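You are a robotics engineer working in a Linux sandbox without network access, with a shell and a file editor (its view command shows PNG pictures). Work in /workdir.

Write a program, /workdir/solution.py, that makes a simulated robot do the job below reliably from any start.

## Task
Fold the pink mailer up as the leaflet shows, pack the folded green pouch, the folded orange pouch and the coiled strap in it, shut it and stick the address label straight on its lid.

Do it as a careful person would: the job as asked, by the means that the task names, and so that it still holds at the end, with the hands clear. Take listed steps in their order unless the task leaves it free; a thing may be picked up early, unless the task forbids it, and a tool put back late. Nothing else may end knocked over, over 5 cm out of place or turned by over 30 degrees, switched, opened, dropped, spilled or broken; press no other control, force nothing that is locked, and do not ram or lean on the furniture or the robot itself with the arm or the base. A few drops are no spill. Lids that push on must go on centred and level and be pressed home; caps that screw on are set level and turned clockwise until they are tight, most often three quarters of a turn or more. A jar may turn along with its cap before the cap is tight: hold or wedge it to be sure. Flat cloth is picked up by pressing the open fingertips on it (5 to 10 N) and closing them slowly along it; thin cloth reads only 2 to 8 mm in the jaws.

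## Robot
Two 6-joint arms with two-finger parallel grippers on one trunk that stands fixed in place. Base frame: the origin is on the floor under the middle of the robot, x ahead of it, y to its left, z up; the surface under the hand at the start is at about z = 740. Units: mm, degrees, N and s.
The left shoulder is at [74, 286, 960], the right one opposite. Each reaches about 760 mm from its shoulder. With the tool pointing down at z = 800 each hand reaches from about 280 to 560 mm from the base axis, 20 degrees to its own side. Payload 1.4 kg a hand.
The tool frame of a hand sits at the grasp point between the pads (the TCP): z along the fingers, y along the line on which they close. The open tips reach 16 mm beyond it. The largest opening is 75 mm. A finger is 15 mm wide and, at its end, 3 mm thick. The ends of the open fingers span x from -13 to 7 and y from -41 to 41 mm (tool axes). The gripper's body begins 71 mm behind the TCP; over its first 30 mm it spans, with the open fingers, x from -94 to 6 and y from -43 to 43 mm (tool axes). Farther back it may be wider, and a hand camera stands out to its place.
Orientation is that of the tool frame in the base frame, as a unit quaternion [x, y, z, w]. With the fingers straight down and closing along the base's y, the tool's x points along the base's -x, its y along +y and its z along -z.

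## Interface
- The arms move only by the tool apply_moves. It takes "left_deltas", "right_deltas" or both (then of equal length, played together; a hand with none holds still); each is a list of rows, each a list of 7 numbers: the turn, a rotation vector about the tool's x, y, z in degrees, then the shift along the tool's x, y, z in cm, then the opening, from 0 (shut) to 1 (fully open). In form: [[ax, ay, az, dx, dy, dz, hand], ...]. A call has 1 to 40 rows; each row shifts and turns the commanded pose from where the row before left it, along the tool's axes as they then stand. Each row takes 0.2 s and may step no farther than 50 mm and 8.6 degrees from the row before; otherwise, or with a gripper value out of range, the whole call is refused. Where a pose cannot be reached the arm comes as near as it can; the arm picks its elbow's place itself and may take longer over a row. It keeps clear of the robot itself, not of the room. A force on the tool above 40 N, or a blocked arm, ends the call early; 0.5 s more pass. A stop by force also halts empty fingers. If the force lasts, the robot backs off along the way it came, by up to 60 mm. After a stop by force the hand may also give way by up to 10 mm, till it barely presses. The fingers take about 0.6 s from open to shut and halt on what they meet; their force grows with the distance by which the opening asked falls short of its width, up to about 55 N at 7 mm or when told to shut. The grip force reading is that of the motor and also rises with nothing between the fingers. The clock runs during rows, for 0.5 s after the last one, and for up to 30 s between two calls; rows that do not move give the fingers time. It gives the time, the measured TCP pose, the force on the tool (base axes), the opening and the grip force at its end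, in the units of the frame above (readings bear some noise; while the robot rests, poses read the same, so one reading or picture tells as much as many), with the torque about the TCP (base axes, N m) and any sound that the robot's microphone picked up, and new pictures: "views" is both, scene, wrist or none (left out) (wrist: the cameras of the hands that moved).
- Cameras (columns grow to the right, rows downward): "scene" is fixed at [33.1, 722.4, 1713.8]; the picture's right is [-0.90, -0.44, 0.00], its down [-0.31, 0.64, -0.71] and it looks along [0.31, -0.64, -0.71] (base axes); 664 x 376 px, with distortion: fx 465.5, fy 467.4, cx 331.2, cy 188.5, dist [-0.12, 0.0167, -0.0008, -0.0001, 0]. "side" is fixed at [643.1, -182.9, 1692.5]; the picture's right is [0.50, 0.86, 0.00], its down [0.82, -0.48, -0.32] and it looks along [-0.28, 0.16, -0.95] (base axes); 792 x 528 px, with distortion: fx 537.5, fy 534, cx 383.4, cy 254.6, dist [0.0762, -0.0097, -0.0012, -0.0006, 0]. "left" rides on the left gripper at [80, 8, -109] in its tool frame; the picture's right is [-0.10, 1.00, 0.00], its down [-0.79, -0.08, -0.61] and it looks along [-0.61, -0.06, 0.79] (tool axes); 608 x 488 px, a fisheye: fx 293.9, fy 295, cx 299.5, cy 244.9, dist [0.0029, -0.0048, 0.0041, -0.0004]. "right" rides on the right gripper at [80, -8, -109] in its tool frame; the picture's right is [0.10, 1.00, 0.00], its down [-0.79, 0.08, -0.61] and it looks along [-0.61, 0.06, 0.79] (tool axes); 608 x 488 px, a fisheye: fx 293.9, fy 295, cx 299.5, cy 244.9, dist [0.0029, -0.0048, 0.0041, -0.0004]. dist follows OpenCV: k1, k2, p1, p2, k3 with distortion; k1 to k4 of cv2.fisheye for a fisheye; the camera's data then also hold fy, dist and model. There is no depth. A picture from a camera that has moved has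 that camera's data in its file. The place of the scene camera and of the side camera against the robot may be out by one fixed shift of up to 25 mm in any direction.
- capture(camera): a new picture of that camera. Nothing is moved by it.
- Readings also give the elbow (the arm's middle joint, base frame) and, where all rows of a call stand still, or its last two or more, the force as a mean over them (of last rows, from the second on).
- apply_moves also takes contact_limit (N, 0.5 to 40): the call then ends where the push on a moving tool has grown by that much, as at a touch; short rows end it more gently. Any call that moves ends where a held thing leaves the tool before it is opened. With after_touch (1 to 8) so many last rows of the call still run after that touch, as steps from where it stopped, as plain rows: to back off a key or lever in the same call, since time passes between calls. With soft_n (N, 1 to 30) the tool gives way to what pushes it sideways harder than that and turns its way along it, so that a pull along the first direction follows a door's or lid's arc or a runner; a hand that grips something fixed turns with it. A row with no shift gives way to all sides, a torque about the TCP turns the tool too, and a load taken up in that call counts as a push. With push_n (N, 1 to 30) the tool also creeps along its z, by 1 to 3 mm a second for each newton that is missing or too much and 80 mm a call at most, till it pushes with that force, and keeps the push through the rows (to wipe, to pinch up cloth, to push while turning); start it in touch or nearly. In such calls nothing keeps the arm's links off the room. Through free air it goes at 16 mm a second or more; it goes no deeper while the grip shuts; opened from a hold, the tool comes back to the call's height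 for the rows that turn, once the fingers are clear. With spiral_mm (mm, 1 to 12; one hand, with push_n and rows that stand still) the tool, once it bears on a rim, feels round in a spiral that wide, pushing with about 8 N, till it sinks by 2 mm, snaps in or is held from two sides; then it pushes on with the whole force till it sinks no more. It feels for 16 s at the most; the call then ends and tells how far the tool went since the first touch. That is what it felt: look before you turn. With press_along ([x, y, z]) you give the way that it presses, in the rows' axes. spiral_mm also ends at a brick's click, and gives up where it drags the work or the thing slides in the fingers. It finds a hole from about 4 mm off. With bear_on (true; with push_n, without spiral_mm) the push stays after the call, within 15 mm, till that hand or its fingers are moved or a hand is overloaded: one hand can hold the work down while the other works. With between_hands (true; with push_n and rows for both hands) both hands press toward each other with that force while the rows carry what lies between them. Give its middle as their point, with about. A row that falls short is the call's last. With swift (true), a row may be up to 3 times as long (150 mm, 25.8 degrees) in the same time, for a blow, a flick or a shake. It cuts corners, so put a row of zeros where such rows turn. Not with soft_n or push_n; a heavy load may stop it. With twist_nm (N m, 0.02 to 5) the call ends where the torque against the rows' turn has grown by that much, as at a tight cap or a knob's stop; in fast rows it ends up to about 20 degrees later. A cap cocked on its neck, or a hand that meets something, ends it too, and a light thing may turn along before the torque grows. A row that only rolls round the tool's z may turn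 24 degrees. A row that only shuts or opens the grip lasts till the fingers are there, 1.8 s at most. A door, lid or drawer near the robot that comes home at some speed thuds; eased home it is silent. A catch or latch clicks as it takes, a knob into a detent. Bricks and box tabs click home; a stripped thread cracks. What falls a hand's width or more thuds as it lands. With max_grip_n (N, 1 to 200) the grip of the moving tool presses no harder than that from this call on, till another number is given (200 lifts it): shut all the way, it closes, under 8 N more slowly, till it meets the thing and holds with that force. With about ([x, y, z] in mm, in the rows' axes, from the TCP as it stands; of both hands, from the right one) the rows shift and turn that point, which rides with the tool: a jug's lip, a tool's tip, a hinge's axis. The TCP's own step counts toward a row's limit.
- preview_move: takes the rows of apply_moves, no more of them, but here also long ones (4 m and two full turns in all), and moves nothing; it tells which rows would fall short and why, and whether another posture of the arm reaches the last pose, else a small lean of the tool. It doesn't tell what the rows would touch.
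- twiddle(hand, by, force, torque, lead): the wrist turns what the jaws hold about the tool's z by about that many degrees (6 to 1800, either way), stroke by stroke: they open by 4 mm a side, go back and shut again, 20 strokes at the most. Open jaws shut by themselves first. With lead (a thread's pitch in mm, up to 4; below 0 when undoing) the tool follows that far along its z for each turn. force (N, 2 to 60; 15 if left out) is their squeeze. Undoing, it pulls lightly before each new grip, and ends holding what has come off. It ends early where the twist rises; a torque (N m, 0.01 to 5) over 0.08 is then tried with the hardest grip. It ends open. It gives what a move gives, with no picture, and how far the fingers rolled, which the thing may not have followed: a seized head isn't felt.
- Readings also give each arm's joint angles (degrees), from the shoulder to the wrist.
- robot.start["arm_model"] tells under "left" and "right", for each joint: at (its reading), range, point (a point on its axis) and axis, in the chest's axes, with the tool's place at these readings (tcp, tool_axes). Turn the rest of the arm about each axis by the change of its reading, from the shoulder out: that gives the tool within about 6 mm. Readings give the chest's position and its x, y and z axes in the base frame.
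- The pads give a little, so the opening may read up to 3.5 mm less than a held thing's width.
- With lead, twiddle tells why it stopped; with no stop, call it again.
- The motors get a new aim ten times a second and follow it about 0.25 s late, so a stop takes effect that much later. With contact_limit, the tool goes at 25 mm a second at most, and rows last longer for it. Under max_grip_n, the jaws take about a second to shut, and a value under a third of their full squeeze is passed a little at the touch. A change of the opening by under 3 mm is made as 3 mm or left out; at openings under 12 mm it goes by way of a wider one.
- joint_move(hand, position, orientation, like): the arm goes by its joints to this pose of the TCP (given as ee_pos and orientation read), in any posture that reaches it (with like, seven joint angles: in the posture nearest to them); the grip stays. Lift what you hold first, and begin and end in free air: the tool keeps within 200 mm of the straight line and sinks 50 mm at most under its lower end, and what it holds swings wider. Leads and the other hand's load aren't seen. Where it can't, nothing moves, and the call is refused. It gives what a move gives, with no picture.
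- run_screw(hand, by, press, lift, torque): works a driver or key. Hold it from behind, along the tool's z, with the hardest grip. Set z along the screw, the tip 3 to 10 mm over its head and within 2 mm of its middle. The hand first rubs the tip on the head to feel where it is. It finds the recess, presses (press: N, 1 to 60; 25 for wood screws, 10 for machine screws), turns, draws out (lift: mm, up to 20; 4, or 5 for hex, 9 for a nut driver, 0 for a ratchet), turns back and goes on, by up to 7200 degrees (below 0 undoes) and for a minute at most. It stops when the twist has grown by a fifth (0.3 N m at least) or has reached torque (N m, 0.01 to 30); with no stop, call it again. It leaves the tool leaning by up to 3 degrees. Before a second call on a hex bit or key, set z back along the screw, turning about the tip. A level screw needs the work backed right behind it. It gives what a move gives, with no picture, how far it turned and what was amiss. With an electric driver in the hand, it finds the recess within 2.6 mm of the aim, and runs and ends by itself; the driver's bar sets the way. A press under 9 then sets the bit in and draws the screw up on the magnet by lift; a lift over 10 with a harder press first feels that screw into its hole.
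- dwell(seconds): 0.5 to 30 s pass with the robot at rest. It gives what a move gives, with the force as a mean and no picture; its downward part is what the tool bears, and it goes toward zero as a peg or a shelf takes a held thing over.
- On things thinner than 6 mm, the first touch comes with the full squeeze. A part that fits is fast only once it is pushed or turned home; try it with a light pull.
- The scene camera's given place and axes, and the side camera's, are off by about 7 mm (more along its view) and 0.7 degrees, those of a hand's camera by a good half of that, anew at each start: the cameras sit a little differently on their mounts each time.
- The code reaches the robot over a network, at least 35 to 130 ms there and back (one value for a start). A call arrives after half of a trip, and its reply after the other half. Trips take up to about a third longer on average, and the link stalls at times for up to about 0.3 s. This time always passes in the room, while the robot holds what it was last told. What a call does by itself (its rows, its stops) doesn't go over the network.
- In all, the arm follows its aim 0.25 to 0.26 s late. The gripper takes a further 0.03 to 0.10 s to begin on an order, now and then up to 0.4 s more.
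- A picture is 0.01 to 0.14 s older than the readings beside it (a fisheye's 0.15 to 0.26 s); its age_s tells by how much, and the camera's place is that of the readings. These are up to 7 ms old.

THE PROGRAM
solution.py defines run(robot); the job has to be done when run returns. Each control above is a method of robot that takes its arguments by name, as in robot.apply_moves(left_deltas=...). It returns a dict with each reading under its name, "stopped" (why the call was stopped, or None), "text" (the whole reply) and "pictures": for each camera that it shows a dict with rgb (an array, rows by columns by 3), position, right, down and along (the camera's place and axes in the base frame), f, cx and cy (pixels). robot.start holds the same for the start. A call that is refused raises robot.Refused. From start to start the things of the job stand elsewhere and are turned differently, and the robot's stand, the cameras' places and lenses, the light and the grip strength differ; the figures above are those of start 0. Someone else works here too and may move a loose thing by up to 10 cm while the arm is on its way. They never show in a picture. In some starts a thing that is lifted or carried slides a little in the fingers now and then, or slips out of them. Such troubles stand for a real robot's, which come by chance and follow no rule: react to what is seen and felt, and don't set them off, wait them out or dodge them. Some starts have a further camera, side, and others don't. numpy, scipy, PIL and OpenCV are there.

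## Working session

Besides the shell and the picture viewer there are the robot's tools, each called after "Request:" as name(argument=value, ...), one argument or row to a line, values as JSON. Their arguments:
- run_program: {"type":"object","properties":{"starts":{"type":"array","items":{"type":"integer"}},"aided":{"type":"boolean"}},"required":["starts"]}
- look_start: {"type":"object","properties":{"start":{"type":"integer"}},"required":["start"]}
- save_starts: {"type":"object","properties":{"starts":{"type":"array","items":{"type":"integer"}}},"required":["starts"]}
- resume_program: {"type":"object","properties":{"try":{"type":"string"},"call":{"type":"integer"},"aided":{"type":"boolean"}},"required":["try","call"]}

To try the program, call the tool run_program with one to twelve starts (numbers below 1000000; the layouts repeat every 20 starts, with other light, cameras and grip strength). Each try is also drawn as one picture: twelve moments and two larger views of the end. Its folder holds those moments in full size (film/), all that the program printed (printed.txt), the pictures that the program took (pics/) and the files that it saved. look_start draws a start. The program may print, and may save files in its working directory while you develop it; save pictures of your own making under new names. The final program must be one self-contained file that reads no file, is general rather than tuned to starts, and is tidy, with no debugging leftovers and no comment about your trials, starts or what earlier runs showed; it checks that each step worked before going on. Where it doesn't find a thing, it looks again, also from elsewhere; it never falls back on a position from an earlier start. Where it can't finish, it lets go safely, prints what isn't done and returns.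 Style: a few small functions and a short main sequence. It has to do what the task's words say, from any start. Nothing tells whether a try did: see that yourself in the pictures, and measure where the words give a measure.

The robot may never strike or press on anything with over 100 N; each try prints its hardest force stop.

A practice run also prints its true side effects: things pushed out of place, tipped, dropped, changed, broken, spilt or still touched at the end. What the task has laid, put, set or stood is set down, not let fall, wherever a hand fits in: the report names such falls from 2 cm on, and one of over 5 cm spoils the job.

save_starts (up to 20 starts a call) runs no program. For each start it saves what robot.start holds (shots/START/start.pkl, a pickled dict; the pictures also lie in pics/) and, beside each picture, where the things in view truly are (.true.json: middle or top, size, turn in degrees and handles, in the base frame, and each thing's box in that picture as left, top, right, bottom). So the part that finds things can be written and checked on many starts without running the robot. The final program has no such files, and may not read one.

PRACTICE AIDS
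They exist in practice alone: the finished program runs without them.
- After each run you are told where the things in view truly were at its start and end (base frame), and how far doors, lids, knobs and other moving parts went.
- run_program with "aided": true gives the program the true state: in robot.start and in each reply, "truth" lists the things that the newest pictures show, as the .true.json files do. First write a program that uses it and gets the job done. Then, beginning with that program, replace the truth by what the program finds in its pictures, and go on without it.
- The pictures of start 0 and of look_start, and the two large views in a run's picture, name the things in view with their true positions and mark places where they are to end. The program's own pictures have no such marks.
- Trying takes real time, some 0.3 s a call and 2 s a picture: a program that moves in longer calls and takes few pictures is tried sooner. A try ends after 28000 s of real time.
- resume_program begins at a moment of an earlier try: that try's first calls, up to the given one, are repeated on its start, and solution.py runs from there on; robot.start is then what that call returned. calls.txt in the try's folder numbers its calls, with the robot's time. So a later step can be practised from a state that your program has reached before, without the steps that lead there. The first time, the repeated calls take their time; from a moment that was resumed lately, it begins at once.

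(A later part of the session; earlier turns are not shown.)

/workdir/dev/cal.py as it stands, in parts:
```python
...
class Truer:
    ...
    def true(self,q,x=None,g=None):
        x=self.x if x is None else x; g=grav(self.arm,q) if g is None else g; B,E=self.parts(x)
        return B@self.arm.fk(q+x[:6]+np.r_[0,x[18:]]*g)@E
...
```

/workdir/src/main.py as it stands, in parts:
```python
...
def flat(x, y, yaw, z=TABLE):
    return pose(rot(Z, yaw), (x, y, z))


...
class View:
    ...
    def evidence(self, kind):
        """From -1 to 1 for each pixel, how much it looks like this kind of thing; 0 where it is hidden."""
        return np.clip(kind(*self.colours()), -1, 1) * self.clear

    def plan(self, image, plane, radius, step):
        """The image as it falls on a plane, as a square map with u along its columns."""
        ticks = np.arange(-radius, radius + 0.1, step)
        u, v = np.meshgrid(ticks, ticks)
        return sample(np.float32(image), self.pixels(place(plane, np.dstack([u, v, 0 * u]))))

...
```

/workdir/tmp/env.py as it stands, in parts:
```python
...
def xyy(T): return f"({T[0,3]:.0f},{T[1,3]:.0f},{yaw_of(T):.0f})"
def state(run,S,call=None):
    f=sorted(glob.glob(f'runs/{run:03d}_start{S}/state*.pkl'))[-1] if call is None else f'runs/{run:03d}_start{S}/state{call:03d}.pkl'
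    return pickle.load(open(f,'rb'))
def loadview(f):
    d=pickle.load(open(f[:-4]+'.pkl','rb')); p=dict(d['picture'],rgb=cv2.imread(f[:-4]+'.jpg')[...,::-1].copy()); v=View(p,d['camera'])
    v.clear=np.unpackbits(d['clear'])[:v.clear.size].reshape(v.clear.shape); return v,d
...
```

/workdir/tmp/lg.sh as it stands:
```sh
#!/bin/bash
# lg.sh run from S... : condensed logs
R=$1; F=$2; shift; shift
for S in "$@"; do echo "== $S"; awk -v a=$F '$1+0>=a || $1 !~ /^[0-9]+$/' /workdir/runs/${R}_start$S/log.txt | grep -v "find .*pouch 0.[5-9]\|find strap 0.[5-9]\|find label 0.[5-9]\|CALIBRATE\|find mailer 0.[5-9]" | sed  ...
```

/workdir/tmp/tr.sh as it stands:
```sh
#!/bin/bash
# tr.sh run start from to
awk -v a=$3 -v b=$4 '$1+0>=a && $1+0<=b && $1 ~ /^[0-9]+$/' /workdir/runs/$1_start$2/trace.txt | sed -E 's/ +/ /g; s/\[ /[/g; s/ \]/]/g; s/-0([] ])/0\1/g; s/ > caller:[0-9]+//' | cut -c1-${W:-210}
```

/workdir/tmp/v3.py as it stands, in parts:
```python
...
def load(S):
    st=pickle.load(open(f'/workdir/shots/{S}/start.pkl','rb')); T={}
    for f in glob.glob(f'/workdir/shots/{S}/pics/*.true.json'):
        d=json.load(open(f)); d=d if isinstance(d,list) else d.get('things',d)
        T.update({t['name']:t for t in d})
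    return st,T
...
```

```bash
cd /workdir; tmp/lg.sh 072 90 4; tmp/tr.sh 072 4 186 222
```

```text
== 4
92 113 look (448,57,-77) err(7,-1,-1)
92 113 SLIDE_BLANK -> (362,25,-94) err(3,0,-2)
101 131 SLIDE_BLANK -> (350,13,-91) err(3,-0,-2)
110 146 SLIDE_BLANK -> (345,10,-90) err(3,-1,-2)
157 208 solve [0.3 1.3 1. 1.1 1.1 0.8 0.9 0.6 0.7 0.9 0.3]
158 212 CURL_SIDE 1 -> (343,12,-90) err(2,-2,-2) Rinn=6
168 236 CURL_SIDE -1 -> (345,10,-90) err(5,-1,-2)
178 259 CURL_SIDE -1 -> (345,11,-90) err(6,-0,-2) Ltop=0 Linn=12
188 283 LIFT_BACK -> (337,14,-88) err(0,-4,-2)
208 330 LIFT_BACK
221 364 .. lift_back:1357 ['heard: thud']
228 378 fit 0 0.0 (355,34,-82)
230 379 fit 0 0.0 (456,152,-68)
232 380 fit 55 0.3 (312,-103,-73)
232 380 TROUBLE the mailer is not seen clearly
238 383 fit 0 0.0 (352,34,-93)
240 384 fit 0 0.0 (456,146,-105)
242 385 fit 7 0.03 (393,-114,-78)
246 388 END cpu 11 (337,14,-88) err(37,-29,-9) Rinn=6 Linn=13

186 282 > rest:772>travel:728 | l [-174 -33 140] e[1 2 0] 0d F[0 3 0] g0.0 | 
187 283 > view:749>wait:742 | l [-175 -33 140] e[0 2 0] 1d F[0 2 0] g0.0 | 
188 283 look (345,11,-90) err(6,-0,-2) Ltop=0 Linn=12
188 283 LIFT_BACK
189 286 > lift_back:1351>travel:728 | r [188 178 88] e[-2 -2 1] 0d F[1 2 -1] g0.0 | 
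190 288 > lift_back:1352 | r [129 248 28] e[4 -2 0] 0d F[1 -6 3] g0.0 | 
191 289 > curl:1269>travel:728 | l [-113 85 69] e[-3 0 1] 1d F[-3 -3 0] g75.0 | 
192 290 > lift_back:1353>curl:1270 | l [-110 87 12] e[0 2 2] 1d F[1 0 0] g75.0 | 
193 293 > lift_back:1353>curl:1271 | l [-112 89 2] e[-2 3 1] 1d F[0 -5 26] g74.3 | 
194 295 > lift_back:1353>curl:1272 | l [-111 92 0] e[-1 12 0] 3d F[0 -2 24] g64.2 | 
195 302 > lift_back:1353>curl:1275 | l [-111 85 3] e[-1 5 -2] 1d F[0 1 24] g50.6 | 
196 304 > lift_back:1354 | r [58 252 14] e[2 -2 3] 0d F[0 -2 1] g0.0 | 
197 307 > lift_back:1355>uncurl:1283 | l [-113 83 63] e[-3 3 -2] 1d F[1 0 -1] g75.0 | box=(341, 15, -86, 0)
198 308 > hold:1236>travel:728 | l [-49 -30 90] e[1 5 0] 0d F[1 2 1] g0.0 | 
199 310 > lift_back:1356>hold:1237 | l [-49 -31 17] e[1 4 3] 0d F[0 1 1] g0.0 | 
200 312 > lift_back:1356>hold:1238 | l [-56 -34 2] e[-6 1 0] 1d F[-1 0 25] g0.0 | 
201 316 > lift_back:1357 | r [48 87 186] e[0 -7 -3] 2d F[1 -4 0] g0.0 | 
202 318 > lift_back:1358>wait:742 | r [49 87 186] e[1 -8 -3] 2d F[0 0 0] g0.0 | 
203 322 > lift_back:1359 | r [204 191 65] e[-1 -1 -2] 1d F[0 4 -2] g0.0 | 
204 325 > lift_back:1360>release:1242 | l [-50 -34 89] e[0 1 -2] 0d F[0 0 -1] g0.0 | 
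205 326 > rest:772>travel:728 | l [-175 -31 140] e[0 3 0] 0d F[1 -2 -1] g0.0 | 
206 329 > rest:772>travel:728 | r [175 -35 138] e[0 0 -2] 0d F[1 -1 -1] g0.0 | 
207 330 > view:749>wait:742 | r [175 -35 138] e[0 0 -2] 0d F[0 1 0] g0.0 | 
208 330 look (337,14,-88) err(0,-4,-2)
208 330 LIFT_BACK
209 333 > lift_back:1351>travel:728 | r [191 179 88] e[1 -1 1] 0d F[0 -5 0] g0.0 | 
210 335 > lift_back:1352 | r [128 251 31] e[3 1 2] 1d F[0 -6 2] g0.0 | 
211 337 > curl:1269>travel:728 | l [-111 84 67] e[-1 -1 0] 0d F[-3 -4 0] g75.0 | 
212 338 > lift_back:1353>curl:1270 | l [-109 88 13] e[1 2 4] 1d F[1 3 -1] g75.0 | 
213 340 > lift_back:1353>curl:1271 | l [-110 88 0] e[0 3 -1] 1d F[0 -3 23] g74.3 | 
214 343 > lift_back:1353>curl:1272 | l [-110 86 -1] e[0 6 -1] 1d F[1 1 24] g64.2 | box=(342, 15, -87, 0)
215 350 > lift_back:1353>curl:1275 | l [-110 83 4] e[0 3 -2] 0d F[2 2 25] g63.9 | Lbe=8 back=7
216 352 > lift_back:1354 | r [71 258 10] e[15 4 -2] 2d F[4 -4 2] g0.0 | box=(343, 15, -86, 0)
217 355 > lift_back:1355>uncurl:1283 | l [-113 83 63] e[-3 3 -3] 0d F[0 0 0] g75.0 | Lbe=1 lid=2 back=2 box=(339, 18, -84, 2)
218 356 > hold:1236>travel:728 | l [-52 -32 90] e[-2 3 -1] 0d F[-1 -1 0] g0.0 | 
219 357 > lift_back:1356>hold:1237 | l [-51 -31 16] e[-1 4 1] 0d F[0 0 1] g0.0 | box=(338, 18, -84, 2)
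220 360 > lift_back:1356>hold:1238 | l [-56 -31 3] e[-6 4 1] 2d F[-1 0 24] g0.0 | 
221 364 .. lift_back:1357 ['heard: thud']
221 364 > lift_back:1357 | r [48 92 186] e[0 -3 -2] 1d F[0 2 0] g0.0 | lid=-1 box=(238, 39, -88, 62)
222 365 > lift_back:1358>wait:742 | r [48 92 186] e[0 -3 -3] 1d F[-1 1 0] g0.0 | box=(358, 56, -79, 0)
```

```bash
cd /workdir; cat > tmp/q4.py <<'E'
exec(open('/workdir/tmp/env.py').read())
job=state(72,4,208)[0]
print(job.table.edge,[xyy(s) for s in job.stations])
for S in range(20):
    f=glob.glob(f'shots/{S}/pics/*scene*.true.json')
    if S==4:
        d=json.load(open(f[0])); print([(t['name'],t.get('centre'),t.get('size')) for t in (d if isinstance(d,list) else d['things']) if 'mailer ' not in t['name']])
E
python3 tmp/q4.py; ls runs/072_start4 runs/072_start4/film | head -120 | tr '\n' ' '
```

```text
264.0 ['(345,0,-90)', '(405,0,-90)']
[('pink mailer', [447.0, 64.0, 741.0], [191.0, 113.0, 3.0]), ('folded green pouch', [686.0, -60.0, 749.0], [96.0, 46.0, 18.0]), ('folded orange pouch', [635.0, -327.0, 749.0], [96.0, 46.0, 18.0]), ('coiled strap', [368.0, -267.0, 749.0], [41.0, 39.0, 18.0]), ('address label', [580.0, 397.0, 815.0], [60.0, 80.0, 0.0])]
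runs/072_start4: calls.txt film film.png log.txt pics printed.txt solution.py start.pkl state000.pkl state004.pkl state063.pkl state075.pkl state092.pkl state101.pkl state110.pkl state119.pkl state158.pkl state168.pkl state178.pkl state188.pkl state208.pkl trace.txt v008_right.jpg v008_right.pkl v011_right.jpg v011_right.pkl v014_right.jpg v014_right.pkl v018_right.jpg v018_right.pkl v021_right.jpg v021_right.pkl v025_left.jpg v025_left.pkl v028_left.jpg v028_left.pkl v031_left.jpg v031_left.pkl v034_left.jpg v034_left.pkl v038_left.jpg v038_left.pkl v042_right.jpg v042_right.pkl v045_right.jpg v045_right.pkl v048_right.jpg v048_right.pkl v051_right.jpg v051_right.pkl v054_right.jpg v054_right.pkl v059_left.jpg v059_left.pkl v062_left.jpg v062_left.pkl v066_right.jpg v066_right.pkl v075_right.jpg v075_right.pkl v079_right.jpg v079_right.pkl v088_right.jpg v088_right.pkl v092_right.jpg v092_right.pkl v101_right.jpg v101_right.pkl v110_right.jpg v110_right.pkl v119_right.jpg v119_right.pkl v123_right.jpg v123_right.pkl v126_right.jpg v126_right.pkl v129_right.jpg v129_right.pkl v133_right.jpg v133_right.pkl v136_right.jpg v136_right.pkl v140_left.jpg v140_left.pkl v143_left.jpg v143_left.pkl v146_left.jpg v146_left.pkl v149_left.jpg v149_left.pkl v152_left.jpg v152_left.pkl v157_right.jpg v157_right.pkl v168_right.jpg v168_right.pkl v178_left.jpg v178_left.pkl v188_left.jpg v188_left.pkl v208_right.jpg v208_right.pkl v228_right.jpg v228_right.pkl v230_right.jpg v230_right.pkl v232_left.jpg v232_left.pkl v234_scene.jpg v234_scene.pkl v234_side.jpg v234_side.pkl v238_right.jpg v238_right.pkl v240_right.jpg v240_right.pkl v242_left.jpg v242_left.pkl v244_scene.jpg 
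```

View /workdir/runs/072_start4/film.png

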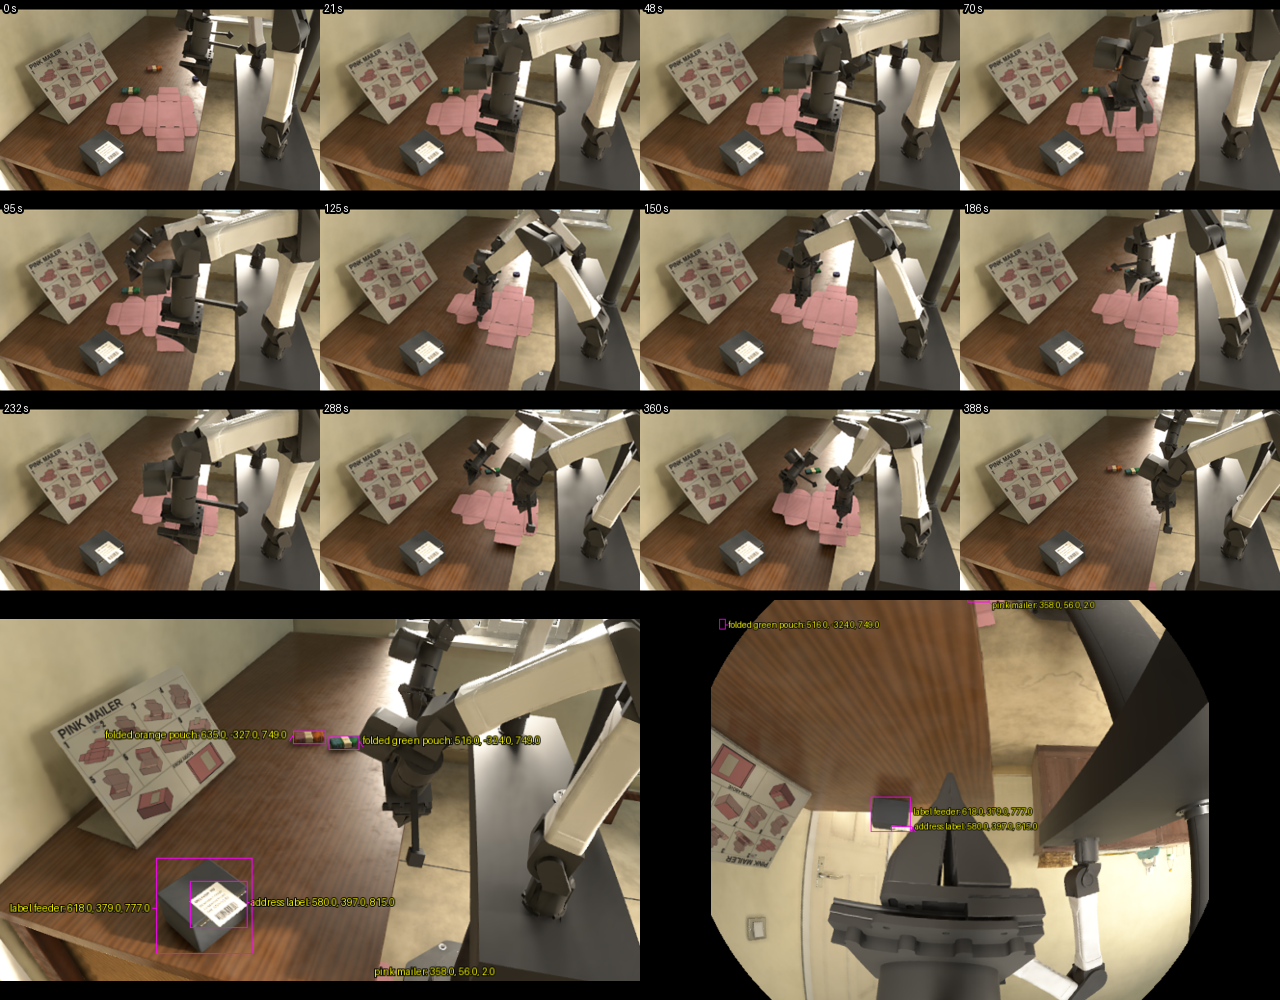

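```bash
cd /workdir; ls -d runs/07*; cat > tmp/q4.py <<'E'
exec(open('/workdir/tmp/env.py').read())
import re
ims=[]
for d in sorted(glob.glob('runs/07[0-9]_start*')):
    run,S=int(d[5:8]),int(d.split('start')[1])
    fs=sorted(glob.glob(d+'/state*.pkl'))
    if len(fs)<3: continue
    try: job=pickle.load(open(fs[2],'rb'))[0]
    except Exception as e: print(d,e); continue
    n=int(fs[2][-7:-4])
    V=[loadview(f)[0] for f in sorted(glob.glob(d+'/v*.jpg')) if 41<int(f.split('/v')[-1][:3])<=n]+[v for v,_ in job.views]
    C=flat(420,-60,0); R=720; st=6
    maps=np.array([v.plan(v.evidence(wood),C,R,st) for v in V]); ticks=np.arange(-R,R+.1,st); xs=ticks+420; ys=ticks-60
    across=np.abs(ys-job.box[1,3]+100)<300
    seen=np.abs(maps)>0.05
    mean=maps.sum(0)/np.maximum(seen.sum(0),1)
    prof=(mean[across]>0).mean(0)
    print(d,xyy(job.box),job.table.edge, ' '.join(f"{x:.0f}:{p:.1f}" for x,p in zip(xs,prof) if 90<x<340 and 0.08<p<0.6)[:150])
    im=np.uint8(np.dstack([mean,mean,maps.max(0)])*127+128)[:, 40:160]
    im[:,int((job.table.edge-xs[40])/st)]=(0,255,0)
    ims.append(im)
cv2.imwrite('tmp/o.png',cv2.resize(np.hstack(ims[:14]),None,fx=1,fy=1))
E
python3 tmp/q4.py
```

```text
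runs/070_start1
runs/071_start1
runs/071_start3
runs/071_start9
runs/072_start1
runs/072_start4
runs/072_start6
runs/072_start7
runs/071_start1 (389,18,-82) 240.0 252:0.3 258:0.4 264:0.5 270:0.5 276:0.4 282:0.3 288:0.3 294:0.2 300:0.3 306:0.2 312:0.1 318:0.1 324:0.1 336:0.1
runs/071_start3 (324,186,-99) 168.0 204:0.6 210:0.5 216:0.4 222:0.3 228:0.3 234:0.2 240:0.2 252:0.1 258:0.1 264:0.1 270:0.1 276:0.1 282:0.1 288:0.1 294:0.1
runs/071_start9 (303,206,-96) 138.0 144:0.3 180:0.5 186:0.5 192:0.3 198:0.2 204:0.2 210:0.1 216:0.1 222:0.1 228:0.1 252:0.1 258:0.1 264:0.1 282:0.1 288:0.1 294:0.1 300:0.1 336:0.1
runs/072_start1 (389,17,-82) 240.0 252:0.3 258:0.4 264:0.5 270:0.5 276:0.4 282:0.3 288:0.3 294:0.2 300:0.2 306:0.2 312:0.1 324:0.1 336:0.1
runs/072_start4 (450,54,-77) 264.0 300:0.2 336:0.6
runs/072_start6 (346,90,-86) 216.0 252:0.1 258:0.2 264:0.2 270:0.2 276:0.2 282:0.1 288:0.1 294:0.1 300:0.1
runs/072_start7 (365,87,-69) 234.0 252:0.2 258:0.3 264:0.3 270:0.2 276:0.2 282:0.2 288:0.1 294:0.1 300:0.1 306:0.1
```

```bash
cd /workdir; python3 -c "
import cv2
im=cv2.imread('tmp/o.png'); print(im.shape); cv2.imwrite('tmp/o.png',cv2.resize(im,None,fx=1.6,fy=1.6,interpolation=cv2.INTER_NEAREST))"
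```

```text
(241, 840, 3)
```

View /workdir/tmp/o.png

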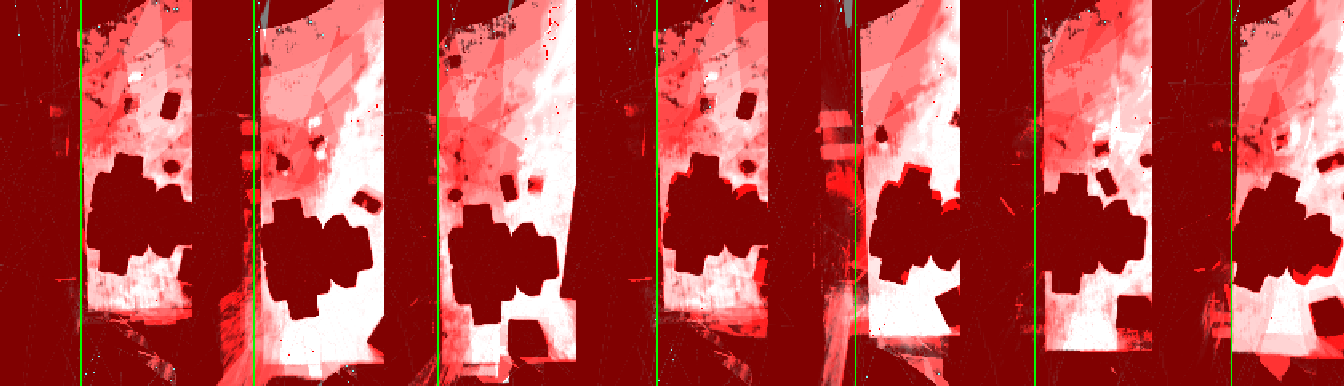

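```bash
cd /workdir; for S in 1 4 7; do echo == $S; grep -E "curl:127[125]|CURL_SIDE|look|curl_side.*wait|LIFT_" runs/072_start$S/trace.txt | awk '/CURL_SIDE/{p=1} p' | sed -E 's/ +/ /g; s/\[ /[/g; s/ \]/]/g; s/-0([] ])/0\1/g; s/> [a-z_]+:[0-9]+>//' | cut -c1-130 | head -${N:-34}; done
```

```text
== 1
127 157 CURL_SIDE 1
130 164 curl:1271 | r [191 1 -2] e[2 1 -3] 1d F[-4 -1 22] g74.4 | 
131 166 curl:1272 | r [192 1 -3] e[6 1 -4] 2d F[-1 1 21] g69.2 | box=(345, 1, -91, 0)
132 175 curl:1275 | r [181 2 17] e[2 2 -6] 1d F[2 -1 20] g62.5 | Rinn=26 Rtop=14
133 178 wait:742 | r [181 2 17] e[2 2 -6] 1d F[1 -1 20] g62.5 | Rtop=13
137 185 look (342,-6,-93) err(7,-3,-2) Rinn=10
137 185 CURL_SIDE -1
140 191 curl:1271 | l [-193 1 -1] e[-4 1 -1] 2d F[0 1 26] g74.7 | 
141 193 curl:1272 | l [-192 0 -1] e[-6 0 -1] 2d F[-1 0 25] g72.9 | box=(345, 2, -91, 0)
142 198 curl:1275 | l [-174 0 15] e[7 0 -9] 2d F[-2 -3 22] g53.6 | Ltop=1
143 200 wait:742 | l [-174 0 15] e[6 0 -9] 2d F[0 0 22] g53.6 | 
147 207 look (344,-8,-93) err(10,-1,-2)
147 207 CURL_SIDE -1
150 214 curl:1271 | l [-190 -1 -1] e[-2 -1 -2] 2d F[3 1 25] g74.0 | 
151 216 curl:1272 | l [-191 -1 -1] e[-5 -1 -2] 2d F[0 1 25] g72.2 | box=(345, 4, -91, 0)
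152 222 curl:1275 | l [-179 -1 18] e[2 -1 -5] 1d F[0 0 24] g64.8 | Linn=23 Ltop=17 box=(345, 3, -91, 0)
153 224 wait:742 | l [-179 -1 18] e[2 -1 -5] 1d F[1 0 24] g64.8 | 
157 231 look (344,-7,-93) err(10,-1,-2) Ltop=0[3] Linn=11[7]
157 231 LIFT_BACK
162 241 curl:1271 | l [-107 84 -1] e[3 -1 -1] 0d F[0 -2 24] g74.4 | 
163 243 curl:1272 | l [-108 86 -2] e[2 6 -2] 1d F[1 1 25] g68.8 | box=(346, 3, -91, 0)
164 245 curl:1275 | l [-109 82 2] e[1 0 -3] 1d F[1 3 24] g63.3 | Lbe=3 back=7
177 273 look (342,4,-88) err(5,-4,-2) back=33
196 317 look (342,1,-88) err(8,-4,-2) back=93 Rinn=12[9] Rbe=-18 Linn=10 Lbe=-25[-22]
203 328 look (383,1,-89) err(10,-2,-3) back=79 Linn=11[7] Lfe=0 Lbe=-25
203 328 LIFT_FRONT
207 335 curl:1271 | r [54 -88 -3] e[-1 -4 -3] 2d F[1 -2 21] g74.7 | 
208 337 curl:1272 | r [55 -86 -3] e[0 -5 -4] 1d F[0 -4 21] g68.1 | box=(384, 11, -87, 0)
209 345 curl:1275 | r [55 -80 6] e[0 -1 -5] 0d F[1 -1 21] g55.5 | front=3 box=(384, 12, -86, 0)
224 374 look (385,1,-87) err(9,-3,-2) front=3
224 374 LIFT_FRONT
228 381 curl:1271 | r [54 -88 -3] e[-1 -4 -3] 2d F[-1 2 22] g74.7 | 
229 383 curl:1272 | r [55 -86 -3] e[0 -6 -4] 1d F[-1 0 22] g68.5 | box=(386, 11, -85, 0)
230 390 curl:1275 | r [55 -83 7] e[0 -4 -4] 1d F[0 -2 21] g65.1 | front=20 box=(387, 11, -85, 0)
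== 4
158 212 CURL_SIDE 1
161 219 curl:1271 | r [192 0 -2] e[3 0 -3] 1d F[-2 1 24] g74.5 | 
162 221 curl:1272 | r [190 -1 -2] e[5 -1 -3] 1d F[1 1 22] g72.5 | box=(345, 11, -88, 0)
163 227 curl:1275 | r [179 1 15] e[-1 1 -8] 1d F[-1 0 20] g54.7 | Rinn=6 box=(345, 14, -88, 0)
164 229 wait:742 | r [179 1 15] e[-1 1 -8] 1d F[-1 1 21] g54.7 | 
168 236 look (343,12,-90) err(2,-2,-2) Rinn=6
168 236 CURL_SIDE -1
171 242 curl:1271 | l [-192 2 0] e[-4 2 0] 2d F[1 1 26] g74.8 | 
172 244 curl:1272 | l [-191 2 1] e[-6 2 0] 2d F[-1 0 26] g72.9 | box=(345, 15, -88, 0)
173 249 curl:1275 | l [-174 2 17] e[6 2 -7] 2d F[0 0 23] g55.9 | Ltop=1 box=(346, 15, -88, 0)
174 252 wait:742 | l [-174 2 17] e[6 2 -7] 2d F[0 1 22] g55.7 | 
178 259 look (345,10,-90) err(5,-1,-2)
178 259 CURL_SIDE -1
181 266 curl:1271 | l [-190 1 0] e[-1 1 0] 2d F[4 1 26] g74.3 | 
182 268 curl:1272 | l [-190 1 0] e[-5 1 0] 2d F[2 1 26] g72.0 | box=(345, 17, -88, 0)
183 273 curl:1275 | l [-178 0 20] e[2 0 -4] 1d F[-1 -1 24] g65.8 | Linn=27 Ltop=16
184 276 wait:742 | l [-179 0 20] e[2 0 -4] 1d F[0 1 23] g65.5 | 
188 283 look (345,11,-90) err(6,-0,-2) Ltop=0 Linn=12
188 283 LIFT_BACK
193 293 curl:1271 | l [-112 89 2] e[-2 3 1] 1d F[0 -5 26] g74.3 | 
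194 295 curl:1272 | l [-111 92 0] e[-1 12 0] 3d F[0 -2 24] g64.2 | 
195 302 curl:1275 | l [-111 85 3] e[-1 5 -2] 1d F[0 1 24] g50.6 | 
208 330 look (337,14,-88) err(0,-4,-2)
208 330 LIFT_BACK
213 340 curl:1271 | l [-110 88 0] e[0 3 -1] 1d F[0 -3 23] g74.3 | 
214 343 curl:1272 | l [-110 86 -1] e[0 6 -1] 1d F[1 1 24] g64.2 | box=(342, 15, -87, 0)
215 350 curl:1275 | l [-110 83 4] e[0 3 -2] 0d F[2 2 25] g63.9 | Lbe=8 back=7
== 7
183 242 CURL_SIDE 1
186 249 curl:1271 | r [191 1 -1] e[3 1 -1] 2d F[-3 1 25] g74.5 | 
187 251 curl:1272 | r [191 1 -1] e[6 1 -1] 2d F[0 0 24] g72.8 | box=(344, -4, -89, 0)
188 256 curl:1275 | r [182 0 17] e[1 0 -6] 0d F[0 0 23] g59.4 | Rinn=35 Rtop=4 box=(344, -3, -89, 0)
189 259 wait:742 | r [182 0 17] e[1 0 -6] 0d F[0 0 22] g59.4 | Rinn=36 Rtop=3
193 266 look (338,12,-88) err(-14,-6,2) Rinn=16
193 266 CURL_SIDE -1
196 271 curl:1271 | l [-193 0 -3] e[-5 0 -3] 2d F[2 1 24] g74.8 | 
197 273 curl:1272 | l [-191 0 -3] e[-6 0 -3] 1d F[0 1 22] g72.8 | box=(344, -1, -90, 0)
198 278 curl:1275 | l [-176 1 14] e[5 1 -10] 2d F[0 -1 19] g55.2 | box=(345, -1, -89, 0)
199 281 wait:742 | l [-176 1 14] e[5 1 -10] 2d F[0 0 21] g55.2 | 
203 288 look (340,11,-87) err(-12,-5,2) Rinn=13
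203 288 CURL_SIDE -1
206 294 curl:1271 | l [-191 0 -3] e[-3 0 -3] 2d F[3 1 23] g74.5 | 
207 297 curl:1272 | l [-191 0 -3] e[-5 0 -4] 1d F[0 0 22] g72.2 | box=(344, 1, -90, 0)
208 301 curl:1275 | l [-175 0 14] e[5 0 -9] 2d F[0 -1 18] g54.3 | Ltop=1 box=(345, 0, -90, 0)
209 304 wait:742 | l [-176 0 14] e[5 0 -10] 2d F[0 0 20] g54.0 | 
213 311 look (339,11,-88) err(-11,-6,2)
213 311 CURL_SIDE -1
216 318 curl:1271 | l [-191 0 -3] e[-2 0 -4] 1d F[3 -2 22] g74.5 | 
217 320 curl:1272 | l [-190 -1 -3] e[-5 -1 -4] 1d F[0 -1 23] g72.5 | box=(344, 1, -90, 0)
218 325 curl:1275 | l [-180 0 14] e[1 0 -9] 1d F[1 0 21] g54.6 | Linn=6 Ltop=0 box=(345, -1, -89, 0)
219 328 wait:742 | l [-180 0 14] e[1 0 -9] 1d F[0 0 20] g54.6 | 
223 335 look (340,10,-87) err(-11,-5,2) Linn=7
223 335 LIFT_BACK
228 344 curl:1271 | l [-111 84 -4] e[-1 -1 -5] 1d F[0 -4 23] g74.2 | 
229 347 curl:1272 | l [-109 82 -4] e[1 2 -5] 1d F[0 1 23] g65.5 | box=(346, -1, -90, 0)
230 353 curl:1275 | l [-109 81 1] e[1 0 -5] 1d F[1 2 23] g65.2 | Lbe=8 back=7
243 380 look (340,21,-82) err(-15,-6,2) back=34 Rinn=16
261 421 look (340,20,-82) err(-15,-7,2) back=89 Rinn=17 Rbe=-13 Lbe=-25[-15]
268 432 look (403,19,-90) err(-14,-7,2) back=77 Rbe=-14 Lfe=0 Lbe=-25
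268 432 LIFT_FRONT
272 439 curl:1271 | r [56 -86 -1] e[1 -3 -2] 1d F[0 2 24] g74.5 | 
273 441 curl:1272 | r [57 -88 -1] e[2 -7 -2] 1d F[1 -1 24] g62.7 | box=(408, 5, -92, 0)
```

```bash
cd /workdir; W=170 tmp/tr.sh 072 1 228 262 | grep -v "rest:\|view:"; echo; W=170 tmp/tr.sh 072 7 272 330 | grep -v "rest:\|view:\|travel"
```

```text
228 381 > lift_front:1409>curl:1271 | r [54 -88 -3] e[-1 -4 -3] 2d F[-1 2 22] g74.7 | 
229 383 > lift_front:1409>curl:1272 | r [55 -86 -3] e[0 -6 -4] 1d F[-1 0 22] g68.5 | box=(386, 11, -85, 0)
230 390 > lift_front:1409>curl:1275 | r [55 -83 7] e[0 -4 -4] 1d F[0 -2 21] g65.1 | front=20 box=(387, 11, -85, 0)
231 393 > lift_front:1410>wait:742 | r [55 -83 8] e[0 -4 -4] 1d F[0 -2 22] g65.1 | 
232 396 > lift_front:1411>uncurl:1283 | r [53 -79 70] e[-2 0 -1] 0d F[-1 0 -1] g75.1 | front=5
233 398 > lift_front:1412 | r [66 -101 13] e[2 1 1] 0d F[3 -1 1] g45.1 | 
234 400 > hold:1236>travel:728 | l [-51 5 91] e[-1 -3 0] 1d F[-2 0 0] g0.0 | 
235 401 > lift_front:1413>hold:1237 | l [-49 7 17] e[1 -1 2] 0d F[0 1 0] g0.0 | 
236 403 > lift_front:1413>hold:1238 | l [-58 1 -4] e[-8 -7 -6] 2d F[-1 -1 26] g0.0 | 
237 405 > lift_front:1414 | r [65 -93 12] e[0 -1 1] 0d F[1 -4 0] g45.1 | front=6
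238 408 > lift_front:1415 | r [69 -68 51] e[6 -4 -5] 2d F[0 -5 -3] g45.5 | front=48 box=(391, 11, -83, 0)
239 410 > lift_front:1416 | r [68 -31 62] e[3 7 4] 2d F[1 -5 0] g25.2 | front=91 box=(396, 10, -80, 0)
240 413 > lift_front:1417 | r [66 -68 111] e[1 0 -1] 1d F[0 1 -2] g38.9 | front=44 Linn=8
241 416 > lift_front:1418>release:1242 | l [-52 6 87] e[-2 -2 -4] 0d F[0 1 -1] g0.0 | 
246 420 look (394,-1,-82) err(11,-4,-2) front=46 back=81 Rbe=-15 Lbe=-25[-22]
246 420 BEND_FRONT
247 422 > hold:1236>travel:728 | l [-44 26 92] e[-4 -4 2] 1d F[-2 -2 0] g0.0 | 
248 423 > bend_front:1433>hold:1237 | l [-40 29 18] e[0 -1 4] 0d F[-1 0 2] g0.0 | 
249 425 > bend_front:1433>hold:1238 | l [-47 26 0] e[-7 -4 -2] 1d F[-3 -3 23] g0.0 | 
250 427 > bend_front:1434>travel:728 | r [43 -95 101] e[-2 2 2] 1d F[-1 0 2] g0.0 | 
251 429 > bend_front:1435 | r [46 -103 31] e[1 -1 1] 0d F[0 -1 1] g0.0 | 
252 431 > bend_front:1436 | r [47 -23 39] e[2 -2 -1] 0d F[0 -3 4] g0.0 | l [-47 23 -1] e[-7 -7 -4] 2d F[-1 -1 22] g0.0 | front=135 Rfe=-1 Lfe=-1
253 434 > press_over:1318 | r [47 -19 32] e[2 1 -1] 1d F[0 -5 9] g0.0 | l [-47 27 1] e[-7 -3 -2] 1d F[-3 -4 22] g0.0 | front=143 Rfe=-17 Lfe=-17
254 436 > press_over:1318 | r [47 -18 29] e[2 1 -2] 0d F[0 -3 12] g0.0 | l [-47 27 1] e[-7 -3 -2] 1d F[-3 -4 23] g0.0 | front=146 Rfe=-28 Lfe=-28
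255 437 > press_over:1324 | r [47 -17 30] e[2 0 1] 0d F[1 -5 10] g0.0 | l [-47 27 1] e[-7 -3 -2] 1d F[-3 -5 23] g0.0 | 
256 440 > press_over:1325>wait:742 | r [47 -17 30] e[2 0 1] 0d F[1 -4 8] g0.0 | 
257 443 > bend_front:1439 | r [45 -99 91] e[0 1 -1] 0d F[1 0 -2] g0.0 | front=120 Lfe=-12 Rfe=-12
258 446 > bend_front:1440>release:1242 | l [-41 30 88] e[-1 0 -3] 0d F[0 0 -1] g0.0 | front=86 box=(397, 10, -80, 0)
262 450 look (393,-1,-82) err(11,-6,-2) front=104 back=79 Rfe=-16[-12] Rbe=-17 Lfe=-19[-12]
262 450 FOLD_EARS 1

272 439 > lift_front:1409>curl:1271 | r [56 -86 -1] e[1 -3 -2] 1d F[0 2 24] g74.5 | 
273 441 > lift_front:1409>curl:1272 | r [57 -88 -1] e[2 -7 -2] 1d F[1 -1 24] g62.7 | box=(408, 5, -92, 0)
274 444 > lift_front:1409>curl:1275 | r [57 -84 9] e[2 -8 -2] 1d F[-1 -2 22] g61.9 | front=20 Rbe=-15
275 447 > lift_front:1410>wait:742 | r [57 -84 9] e[2 -8 -2] 1d F[-1 -3 23] g61.9 | 
276 449 > lift_front:1411>uncurl:1283 | r [55 -78 68] e[0 -2 -3] 0d F[-1 0 0] g75.0 | front=5
277 452 > lift_front:1412 | r [67 -104 12] e[3 -2 0] 1d F[3 -1 1] g45.1 | 
279 454 > lift_front:1413>hold:1237 | l [-51 7 16] e[-1 -1 2] 1d F[-1 -1 1] g0.0 | 
280 457 > lift_front:1413>hold:1238 | l [-55 0 -5] e[-5 -8 -7] 1d F[-2 -2 23] g0.0 | 
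281 458 > lift_front:1414 | r [66 -94 11] e[1 -1 0] 0d F[1 -4 0] g45.1 | front=7
282 461 > lift_front:1415 | r [54 -43 74] e[-8 21 18] 6d F[0 1 0] g45.1 | front=6 box=(415, 3, -88, 0)
283 464 > lift_front:1416 | r [64 -14 75] e[-1 24 18] 6d F[0 -1 0] g24.1 | 
284 467 > lift_front:1417 | r [66 -70 109] e[1 -2 -3] 0d F[0 0 -1] g37.8 | 
285 470 > lift_front:1418>release:1242 | l [-52 5 86] e[-2 -3 -5] 0d F[0 2 -1] g0.0 | 
289 473 look (408,19,-86) err(-16,-7,2) front=7 Linn=8
289 473 LIFT_FRONT
292 477 > lift_front:1409>curl:1270 | r [55 -82 14] e[0 1 4] 0d F[1 0 1] g74.5 | 
293 480 > lift_front:1409>curl:1271 | r [58 -88 -2] e[3 -5 -2] 1d F[0 3 25] g74.2 | 
294 482 > lift_front:1409>curl:1272 | r [57 -87 -1] e[2 -6 -2] 1d F[0 -1 23] g65.0 | box=(413, 3, -88, 0)
295 485 > lift_front:1409>curl:1275 | r [57 -83 9] e[2 -6 -3] 1d F[-1 -3 23] g64.1 | front=25
296 487 > lift_front:1410>wait:742 | r [57 -83 9] e[2 -6 -3] 1d F[-1 -4 23] g64.1 | 
297 490 > lift_front:1411>uncurl:1283 | r [54 -80 69] e[-1 -3 -2] 0d F[1 0 -2] g75.0 | front=8
298 492 > lift_front:1412 | r [66 -103 13] e[2 -1 0] 1d F[2 -1 1] g45.1 | 
300 495 > lift_front:1413>hold:1237 | l [-50 7 17] e[0 -1 3] 0d F[-2 -2 2] g0.0 | 
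301 497 > lift_front:1413>hold:1238 | l [-54 0 -3] e[-4 -8 -6] 1d F[0 0 25] g0.0 | 
302 499 > lift_front:1414 | r [64 -92 13] e[0 0 2] 0d F[-2 -2 -1] g45.4 | front=11
303 502 > lift_front:1415 | r [65 -65 54] e[3 -1 -2] 1d F[-2 -2 -4] g45.4 | front=55 box=(416, 2, -87, 0)
304 504 > lift_front:1416 | r [68 -34 61] e[3 4 3] 1d F[2 -7 1] g24.9 | front=87 back=77 box=(423, 1, -82, 0)
305 507 > lift_front:1417 | r [66 -71 109] e[1 -3 -3] 1d F[-2 4 -1] g37.0 | front=41
306 510 > lift_front:1418>release:1242 | l [-53 5 86] e[-3 -3 -5] 0d F[0 0 -1] g0.0 | box=(424, 1, -82, 0)
310 514 look (418,16,-81) err(-16,-4,1) front=43 Lbe=-25[-15]
310 514 BEND_FRONT
312 516 > bend_front:1433>hold:1237 | l [-40 30 16] e[0 0 1] 1d F[-1 0 1] g0.0 | 
313 519 > bend_front:1433>hold:1238 | l [-43 25 -1] e[-3 -5 -4] 1d F[0 -1 17] g0.0 | 
315 522 > bend_front:1435 | r [46 -104 29] e[1 -2 1] 0d F[0 -1 1] g0.0 | 
316 525 .. bend_front:1436 ['stopped in row 10 (left hand): the arm was blocked (hand on something outside); the commanded pose is now the measured one']
316 525 > bend_front:1436 | r [44 -25 41] e[-1 -3 1] 0d F[0 -1 2] g0.0 | l [-35 36 11] e[5 6 8] 3d F[0 0 0] g0.0 | front=120 Lfe=0 lid=0 box=(436, 5, -79, 0)
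316 525 TROUBLE stopped in row 10 (left hand): the arm was blocked (hand on something outside); the commanded pose is now the measured one
320 528 > let_go:805 | r [67 -43 79] e[-1 1 -2] 0d F[0 1 0] g0.0 | front=118 box=(438, 5, -79, 0)
321 529 > let_go:807 | r [69 -46 123] e[1 -1 -3] 0d F[0 -1 -1] g0.0 | 
324 534 > let_go:805 | l [-61 21 47] e[1 1 -1] 0d F[1 1 -1] g0.0 | front=66
325 536 > let_go:807 | l [-64 19 123] e[-1 -2 -4] 0d F[1 -1 -2] g0.0 | 
328 538 look (430,18,-77) err(-14,-5,2) front=65 Rinn=21[15] Rbe=-8
328 538 BEND_FRONT
330 541 > bend_front:1433>hold:1237 | l [-39 32 17] e[1 2 3] 0d F[-1 -1 1] g0.0 | 
```

```bash
cd /workdir; W=190 tmp/tr.sh 072 1 262 400 | grep -v "rest:\|view:\|travel\|hold:1237\|let_go" | cut -d' ' -f1,3- | head -90
```

```text
262 look (393,-1,-82) err(11,-6,-2) front=104 back=79 Rfe=-16[-12] Rbe=-17 Lfe=-19[-12]
262 FOLD_EARS 1
264 look (392,-3,-82) err(12,-7,-2) back=80 Rbe=-16
267 > fold_ears:1489>hold:1238 | l [-52 -11 1] e[-7 -6 -2] 2d F[-2 -1 24] g0.0 | 
269 > fold_ear:1475 | r [134 94 13] e[3 3 -2] 0d F[2 4 -1] g0.0 | Rbe=-20
270 > fold_ear:1476 | r [61 43 32] e[-1 5 6] 1d F[2 -3 1] g0.0 | Rbe=147 back=75
271 > fold_ear:1477>wait:742 | r [61 43 32] e[-1 6 6] 1d F[1 -2 1] g0.0 | Rbe=148
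272 > fold_ear:1478 | r [142 28 85] e[0 -1 -4] 0d F[-1 0 -2] g0.0 | Rbe=82
274 > fold_ear:1475 | r [129 -92 23] e[0 1 2] 1d F[0 2 -2] g0.0 | 
275 > fold_ear:1476 | r [66 -37 17] e[4 -3 -5] 2d F[1 1 0] g0.0 | Rfe=145 front=78 box=(397, 11, -80, 0)
276 > fold_ear:1477>wait:742 | r [65 -37 18] e[3 -3 -4] 2d F[1 2 -1] g0.0 | Rfe=146
277 > fold_ear:1478 | r [146 -18 80] e[0 0 -3] 1d F[-2 -3 -1] g0.0 | Rfe=81
278 > fold_ears:1493>release:1242 | l [-47 -9 87] e[-2 -4 -4] 1d F[-1 0 0] g0.0 | 
282 look (392,1,-82) err(9,-7,-2) back=77 Rfe=86[81] Rbe=86 Lfe=-20[-12]
282 FOLD_EARS -1
284 fit 91 0.54 (394,1,-83)
286 fit 123 0.67 (395,0,-82)
286 look (395,0,-82) err(10,-4,-2) front=82 back=76 Rinn=29[9] Lfe=-12 Lbe=-21
289 > fold_ears:1489>hold:1238 | r [46 -12 -1] e[1 -7 -4] 1d F[0 -1 22] g0.0 | 
291 > fold_ear:1475 | l [-131 95 14] e[-2 -1 3] 1d F[-2 -2 1] g0.0 | Lbe=-21 back=76
292 > fold_ear:1476 | l [-60 43 33] e[2 3 6] 1d F[-2 -1 0] g0.0 | Lbe=146 back=71
293 > fold_ear:1477>wait:742 | l [-60 42 32] e[2 2 6] 1d F[-1 -2 0] g0.0 | 
294 > fold_ear:1478 | l [-142 33 88] e[0 -3 -3] 0d F[0 -2 -1] g0.0 | Lbe=82
296 > fold_ear:1475 | l [-133 -94 16] e[-3 -2 1] 0d F[-2 -1 3] g0.0 | 
297 > fold_ear:1476 | l [-62 -43 26] e[0 -5 1] 1d F[0 2 -1] g0.0 | Lfe=153 front=76
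298 > fold_ear:1477>wait:742 | l [-62 -43 26] e[0 -5 1] 1d F[0 1 0] g0.0 | 
299 > fold_ear:1478 | l [-146 -31 84] e[0 -1 -3] 1d F[1 0 -1] g0.0 | Lfe=85
300 > fold_ears:1493>release:1242 | r [44 -4 88] e[-1 1 -3] 1d F[2 -1 -1] g0.0 | 
304 fit 83 0.46 (393,0,-83)
306 fit 80 0.56 (396,-1,-82)
308 look (394,-0,-82) err(11,-5,-2) front=62 back=72 Rinn=14[9] Lfe=93[85] Lbe=87[82]
308 ROLL_SIDE -1
308 PROP_SIDE -1
311 > prop_side:1537>hold:1238 | r [18 -7 -2] e[3 -4 -4] 1d F[0 0 23] g0.0 | 
313 > prop_side:1539 | l [-208 -3 29] e[0 0 2] 0d F[0 1 1] g45.1 | 
314 > prop_side:1540 | l [-196 -4 13] e[3 -2 1] 1d F[-4 -2 1] g45.1 | 
315 > prop_side:1541 | l [-148 -2 92] e[-5 -4 -4] 1d F[-2 0 1] g45.1 | Linn=22 Ltop=18 Lout=30
316 > prop_side:1543 | l [-60 1 121] e[1 -2 2] 1d F[-1 0 0] g45.1 | Linn=16 Ltop=12 Lfe=88 Lout=86
317 > prop_side:1544 | l [-162 0 136] e[-1 -2 -1] 0d F[0 0 -1] g45.1 | Linn=10 Ltop=6 Lfe=85
318 > prop_side:1545>release:1242 | r [18 0 89] e[3 3 -2] 0d F[1 -1 -1] g0.0 | Lout=40
322 fit 107 0.61 (398,-1,-83)
322 look (398,-1,-83) err(12,-1,-3) front=70 Lout=39 Ltop=2[6] Linn=13[10]
325 > roll_side:1577>hold:1238 | r [18 -9 -1] e[3 -6 -4] 2d F[-1 -1 23] g0.0 | 
327 > true_up_walls:1509 | l [-123 115 109] e[-3 -2 -3] 0d F[0 3 -2] g0.0 | 
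328 > true_up_walls:1510 | l [-123 56 124] e[-3 0 -2] 0d F[0 2 -1] g0.0 | Lwing=2 back=92 Lbe=88
329 > true_up_walls:1511 | l [-195 32 142] e[0 1 -2] 0d F[-1 3 -1] g0.0 | back=91 Lwing=1 Lbe=86
331 > true_up_walls:1515 | l [-69 -88 38] e[1 -1 2] 1d F[-1 -1 1] g0.0 | 
332 > true_up_walls:1516 | l [-71 -62 45] e[-1 -4 -1] 1d F[-1 -2 0] g0.0 | Lfe=87 front=91
333 > true_up_walls:1517 | l [-72 -95 129] e[-2 -1 -2] 1d F[-2 1 -2] g0.0 | front=87 Lfe=85
335 > raise_side:1559 | l [-181 27 70] e[0 -1 0] 0d F[0 1 -1] g0.0 | 
336 > raise_side:1560 | l [-79 24 105] e[-1 -4 0] 1d F[-2 -1 0] g0.0 | Linn=16 front=86 Ltop=12 back=89 Lout=90 Lbe=90
337 > roll_side:1582 | r [17 -9 -1] e[2 -6 -4] 1d F[0 0 21] g0.0 | l [-74 43 89] e[2 15 25] 5d F[-6 -6 13] g57.7 | Linn=12 Ltop=34 Lbe=93 Lout=91 box=(398, 11, -80, 0)
338 > roll_side:1589 | r [18 -9 -2] e[3 -6 -4] 1d F[0 0 20] g0.0 | l [-79 27 54] e[-3 -1 0] 0d F[-1 0 3] g53.6 | Ltop=62 Linn=24 Lbe=90 Lout=90 Lfe=90
339 > roll_side:1590 | r [18 -9 -2] e[3 -6 -4] 1d F[1 -1 20] g0.0 | l [-80 31 21] e[-1 1 4] 1d F[-3 -2 3] g33.7 | Lbe=89 Linn=53 Lout=89 Ltop=98
340 .. roll_side:1592 ['right hand out of reach, approached as far as the arm can: row 3 (row 3: the arm would meet the other arm; short by 14.0 mm and 2.0 degrees)']
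340 > roll_side:1592 | r [16 -5 2] e[1 -2 -1] 1d F[1 0 15] g0.0 | Linn=51 Lfe=89
340 TROUBLE joint_move was refused: it found no way there; nothing moved
352 look (397,-1,-83) err(13,-3,-3) front=60 back=93 Lout=45[50] Ltop=45[56] Linn=44[26] Lbe=87
352 ROLL_SIDE -1
355 > roll_side:1577>hold:1238 | r [17 -11 -2] e[2 -8 -4] 1d F[0 -2 22] g0.0 | 
357 > true_up_walls:1515 | l [-69 -91 33] e[1 1 2] 0d F[0 -1 2] g0.0 | 
358 > true_up_walls:1516 | l [-69 -60 47] e[1 -3 1] 0d F[-2 -1 0] g0.0 | front=92 Lfe=88 Lout=49
359 > true_up_walls:1517 | l [-70 -94 130] e[0 0 -1] 0d F[-1 0 -1] g0.0 | front=87 Lfe=85
361 > roll_side:1588 | l [-116 24 59] e[-1 -4 -9] 3d F[0 1 4] g74.7 | 
362 > roll_side:1589 | r [17 -11 -2] e[2 -8 -4] 1d F[0 -1 22] g0.0 | l [-85 23 45] e[-9 -5 -10] 2d F[-1 0 4] g53.6 | Linn=42 Ltop=70 Lbe=88 Lout=75 front=89 Lfe=116
363 .. roll_side:1590 ['stopped in row 11 (right hand): the force on the tool passed its limit at 40 N (the readings are from after the stop); the commanded pose is now the measured one'
363 > roll_side:1590 | r [13 2 8] e[-2 5 5] 2d F[0 1 0] g0.0 | l [-72 34 52] e[8 4 35] 11d F[0 -1 2] g36.6 | Ltop=13 Linn=108 Lout=89 Lbe=89 front=92 Lfe=117 box=(406, 5, -82, 1)
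363 TROUBLE stopped in row 11 (right hand): the force on the tool passed its limit at 40 N (the readings are from after the stop); the commanded pose is now the measured one
375 look (402,-15,-83) err(12,-6,-1) front=88 back=91 Rinn=12[9] Rbe=51 Lout=60[50] Ltop=43[29] Linn=43[61] Lbe=87
375 ROLL_SIDE -1
378 > roll_side:1577>hold:1238 | r [18 -9 -1] e[3 -6 -4] 1d F[0 -1 21] g0.0 | 
380 > roll_side:1588 | l [-104 27 71] e[-1 -1 1] 0d F[0 1 1] g74.7 | front=86 Lout=60 Lbe=86 back=87 box=(407, -3, -83, 0)
381 > roll_side:1589 | r [18 -9 -1] e[3 -6 -4] 1d F[0 -1 22] g0.0 | l [-84 21 45] e[-8 -7 -9] 2d F[-3 -1 0] g54.0 | Linn=79 Ltop=39 Lout=72 Lbe=87 Lfe=109 front=88
382 .. roll_side:1590 ['stopped in row 9 (right hand): the force on the tool passed its limit at 40 N (the readings are from after the stop); the commanded pose is now the measured one']
382 > roll_side:1590 | r [18 6 7] e[3 9 5] 2d F[0 0 2] g0.0 | l [-72 36 57] e[8 6 40] 16d F[0 -1 0] g40.0 | Linn=92 Ltop=27 Lout=73 front=90 Lfe=110 box=(420, -22, -85, 0)
382 TROUBLE stopped in row 9 (right hand): the force on the tool passed its limit at 40 N (the readings are from after the stop); the commanded pose is now the measured one
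395 look (414,-35,-86) err(12,-7,-1) front=83 back=88 Rinn=10 Lout=78[50] Ltop=21[24] Linn=41[63]
395 ROLL_SIDE -1
398 > roll_side:1577>hold:1238 | r [17 -9 -1] e[2 -6 -4] 1d F[1 -1 24] g0.0 | 
400 > true_up_walls:1509 | l [-120 82 123] e[0 -2 -1] 1d F[-1 -1 0] g0.0 | 
```

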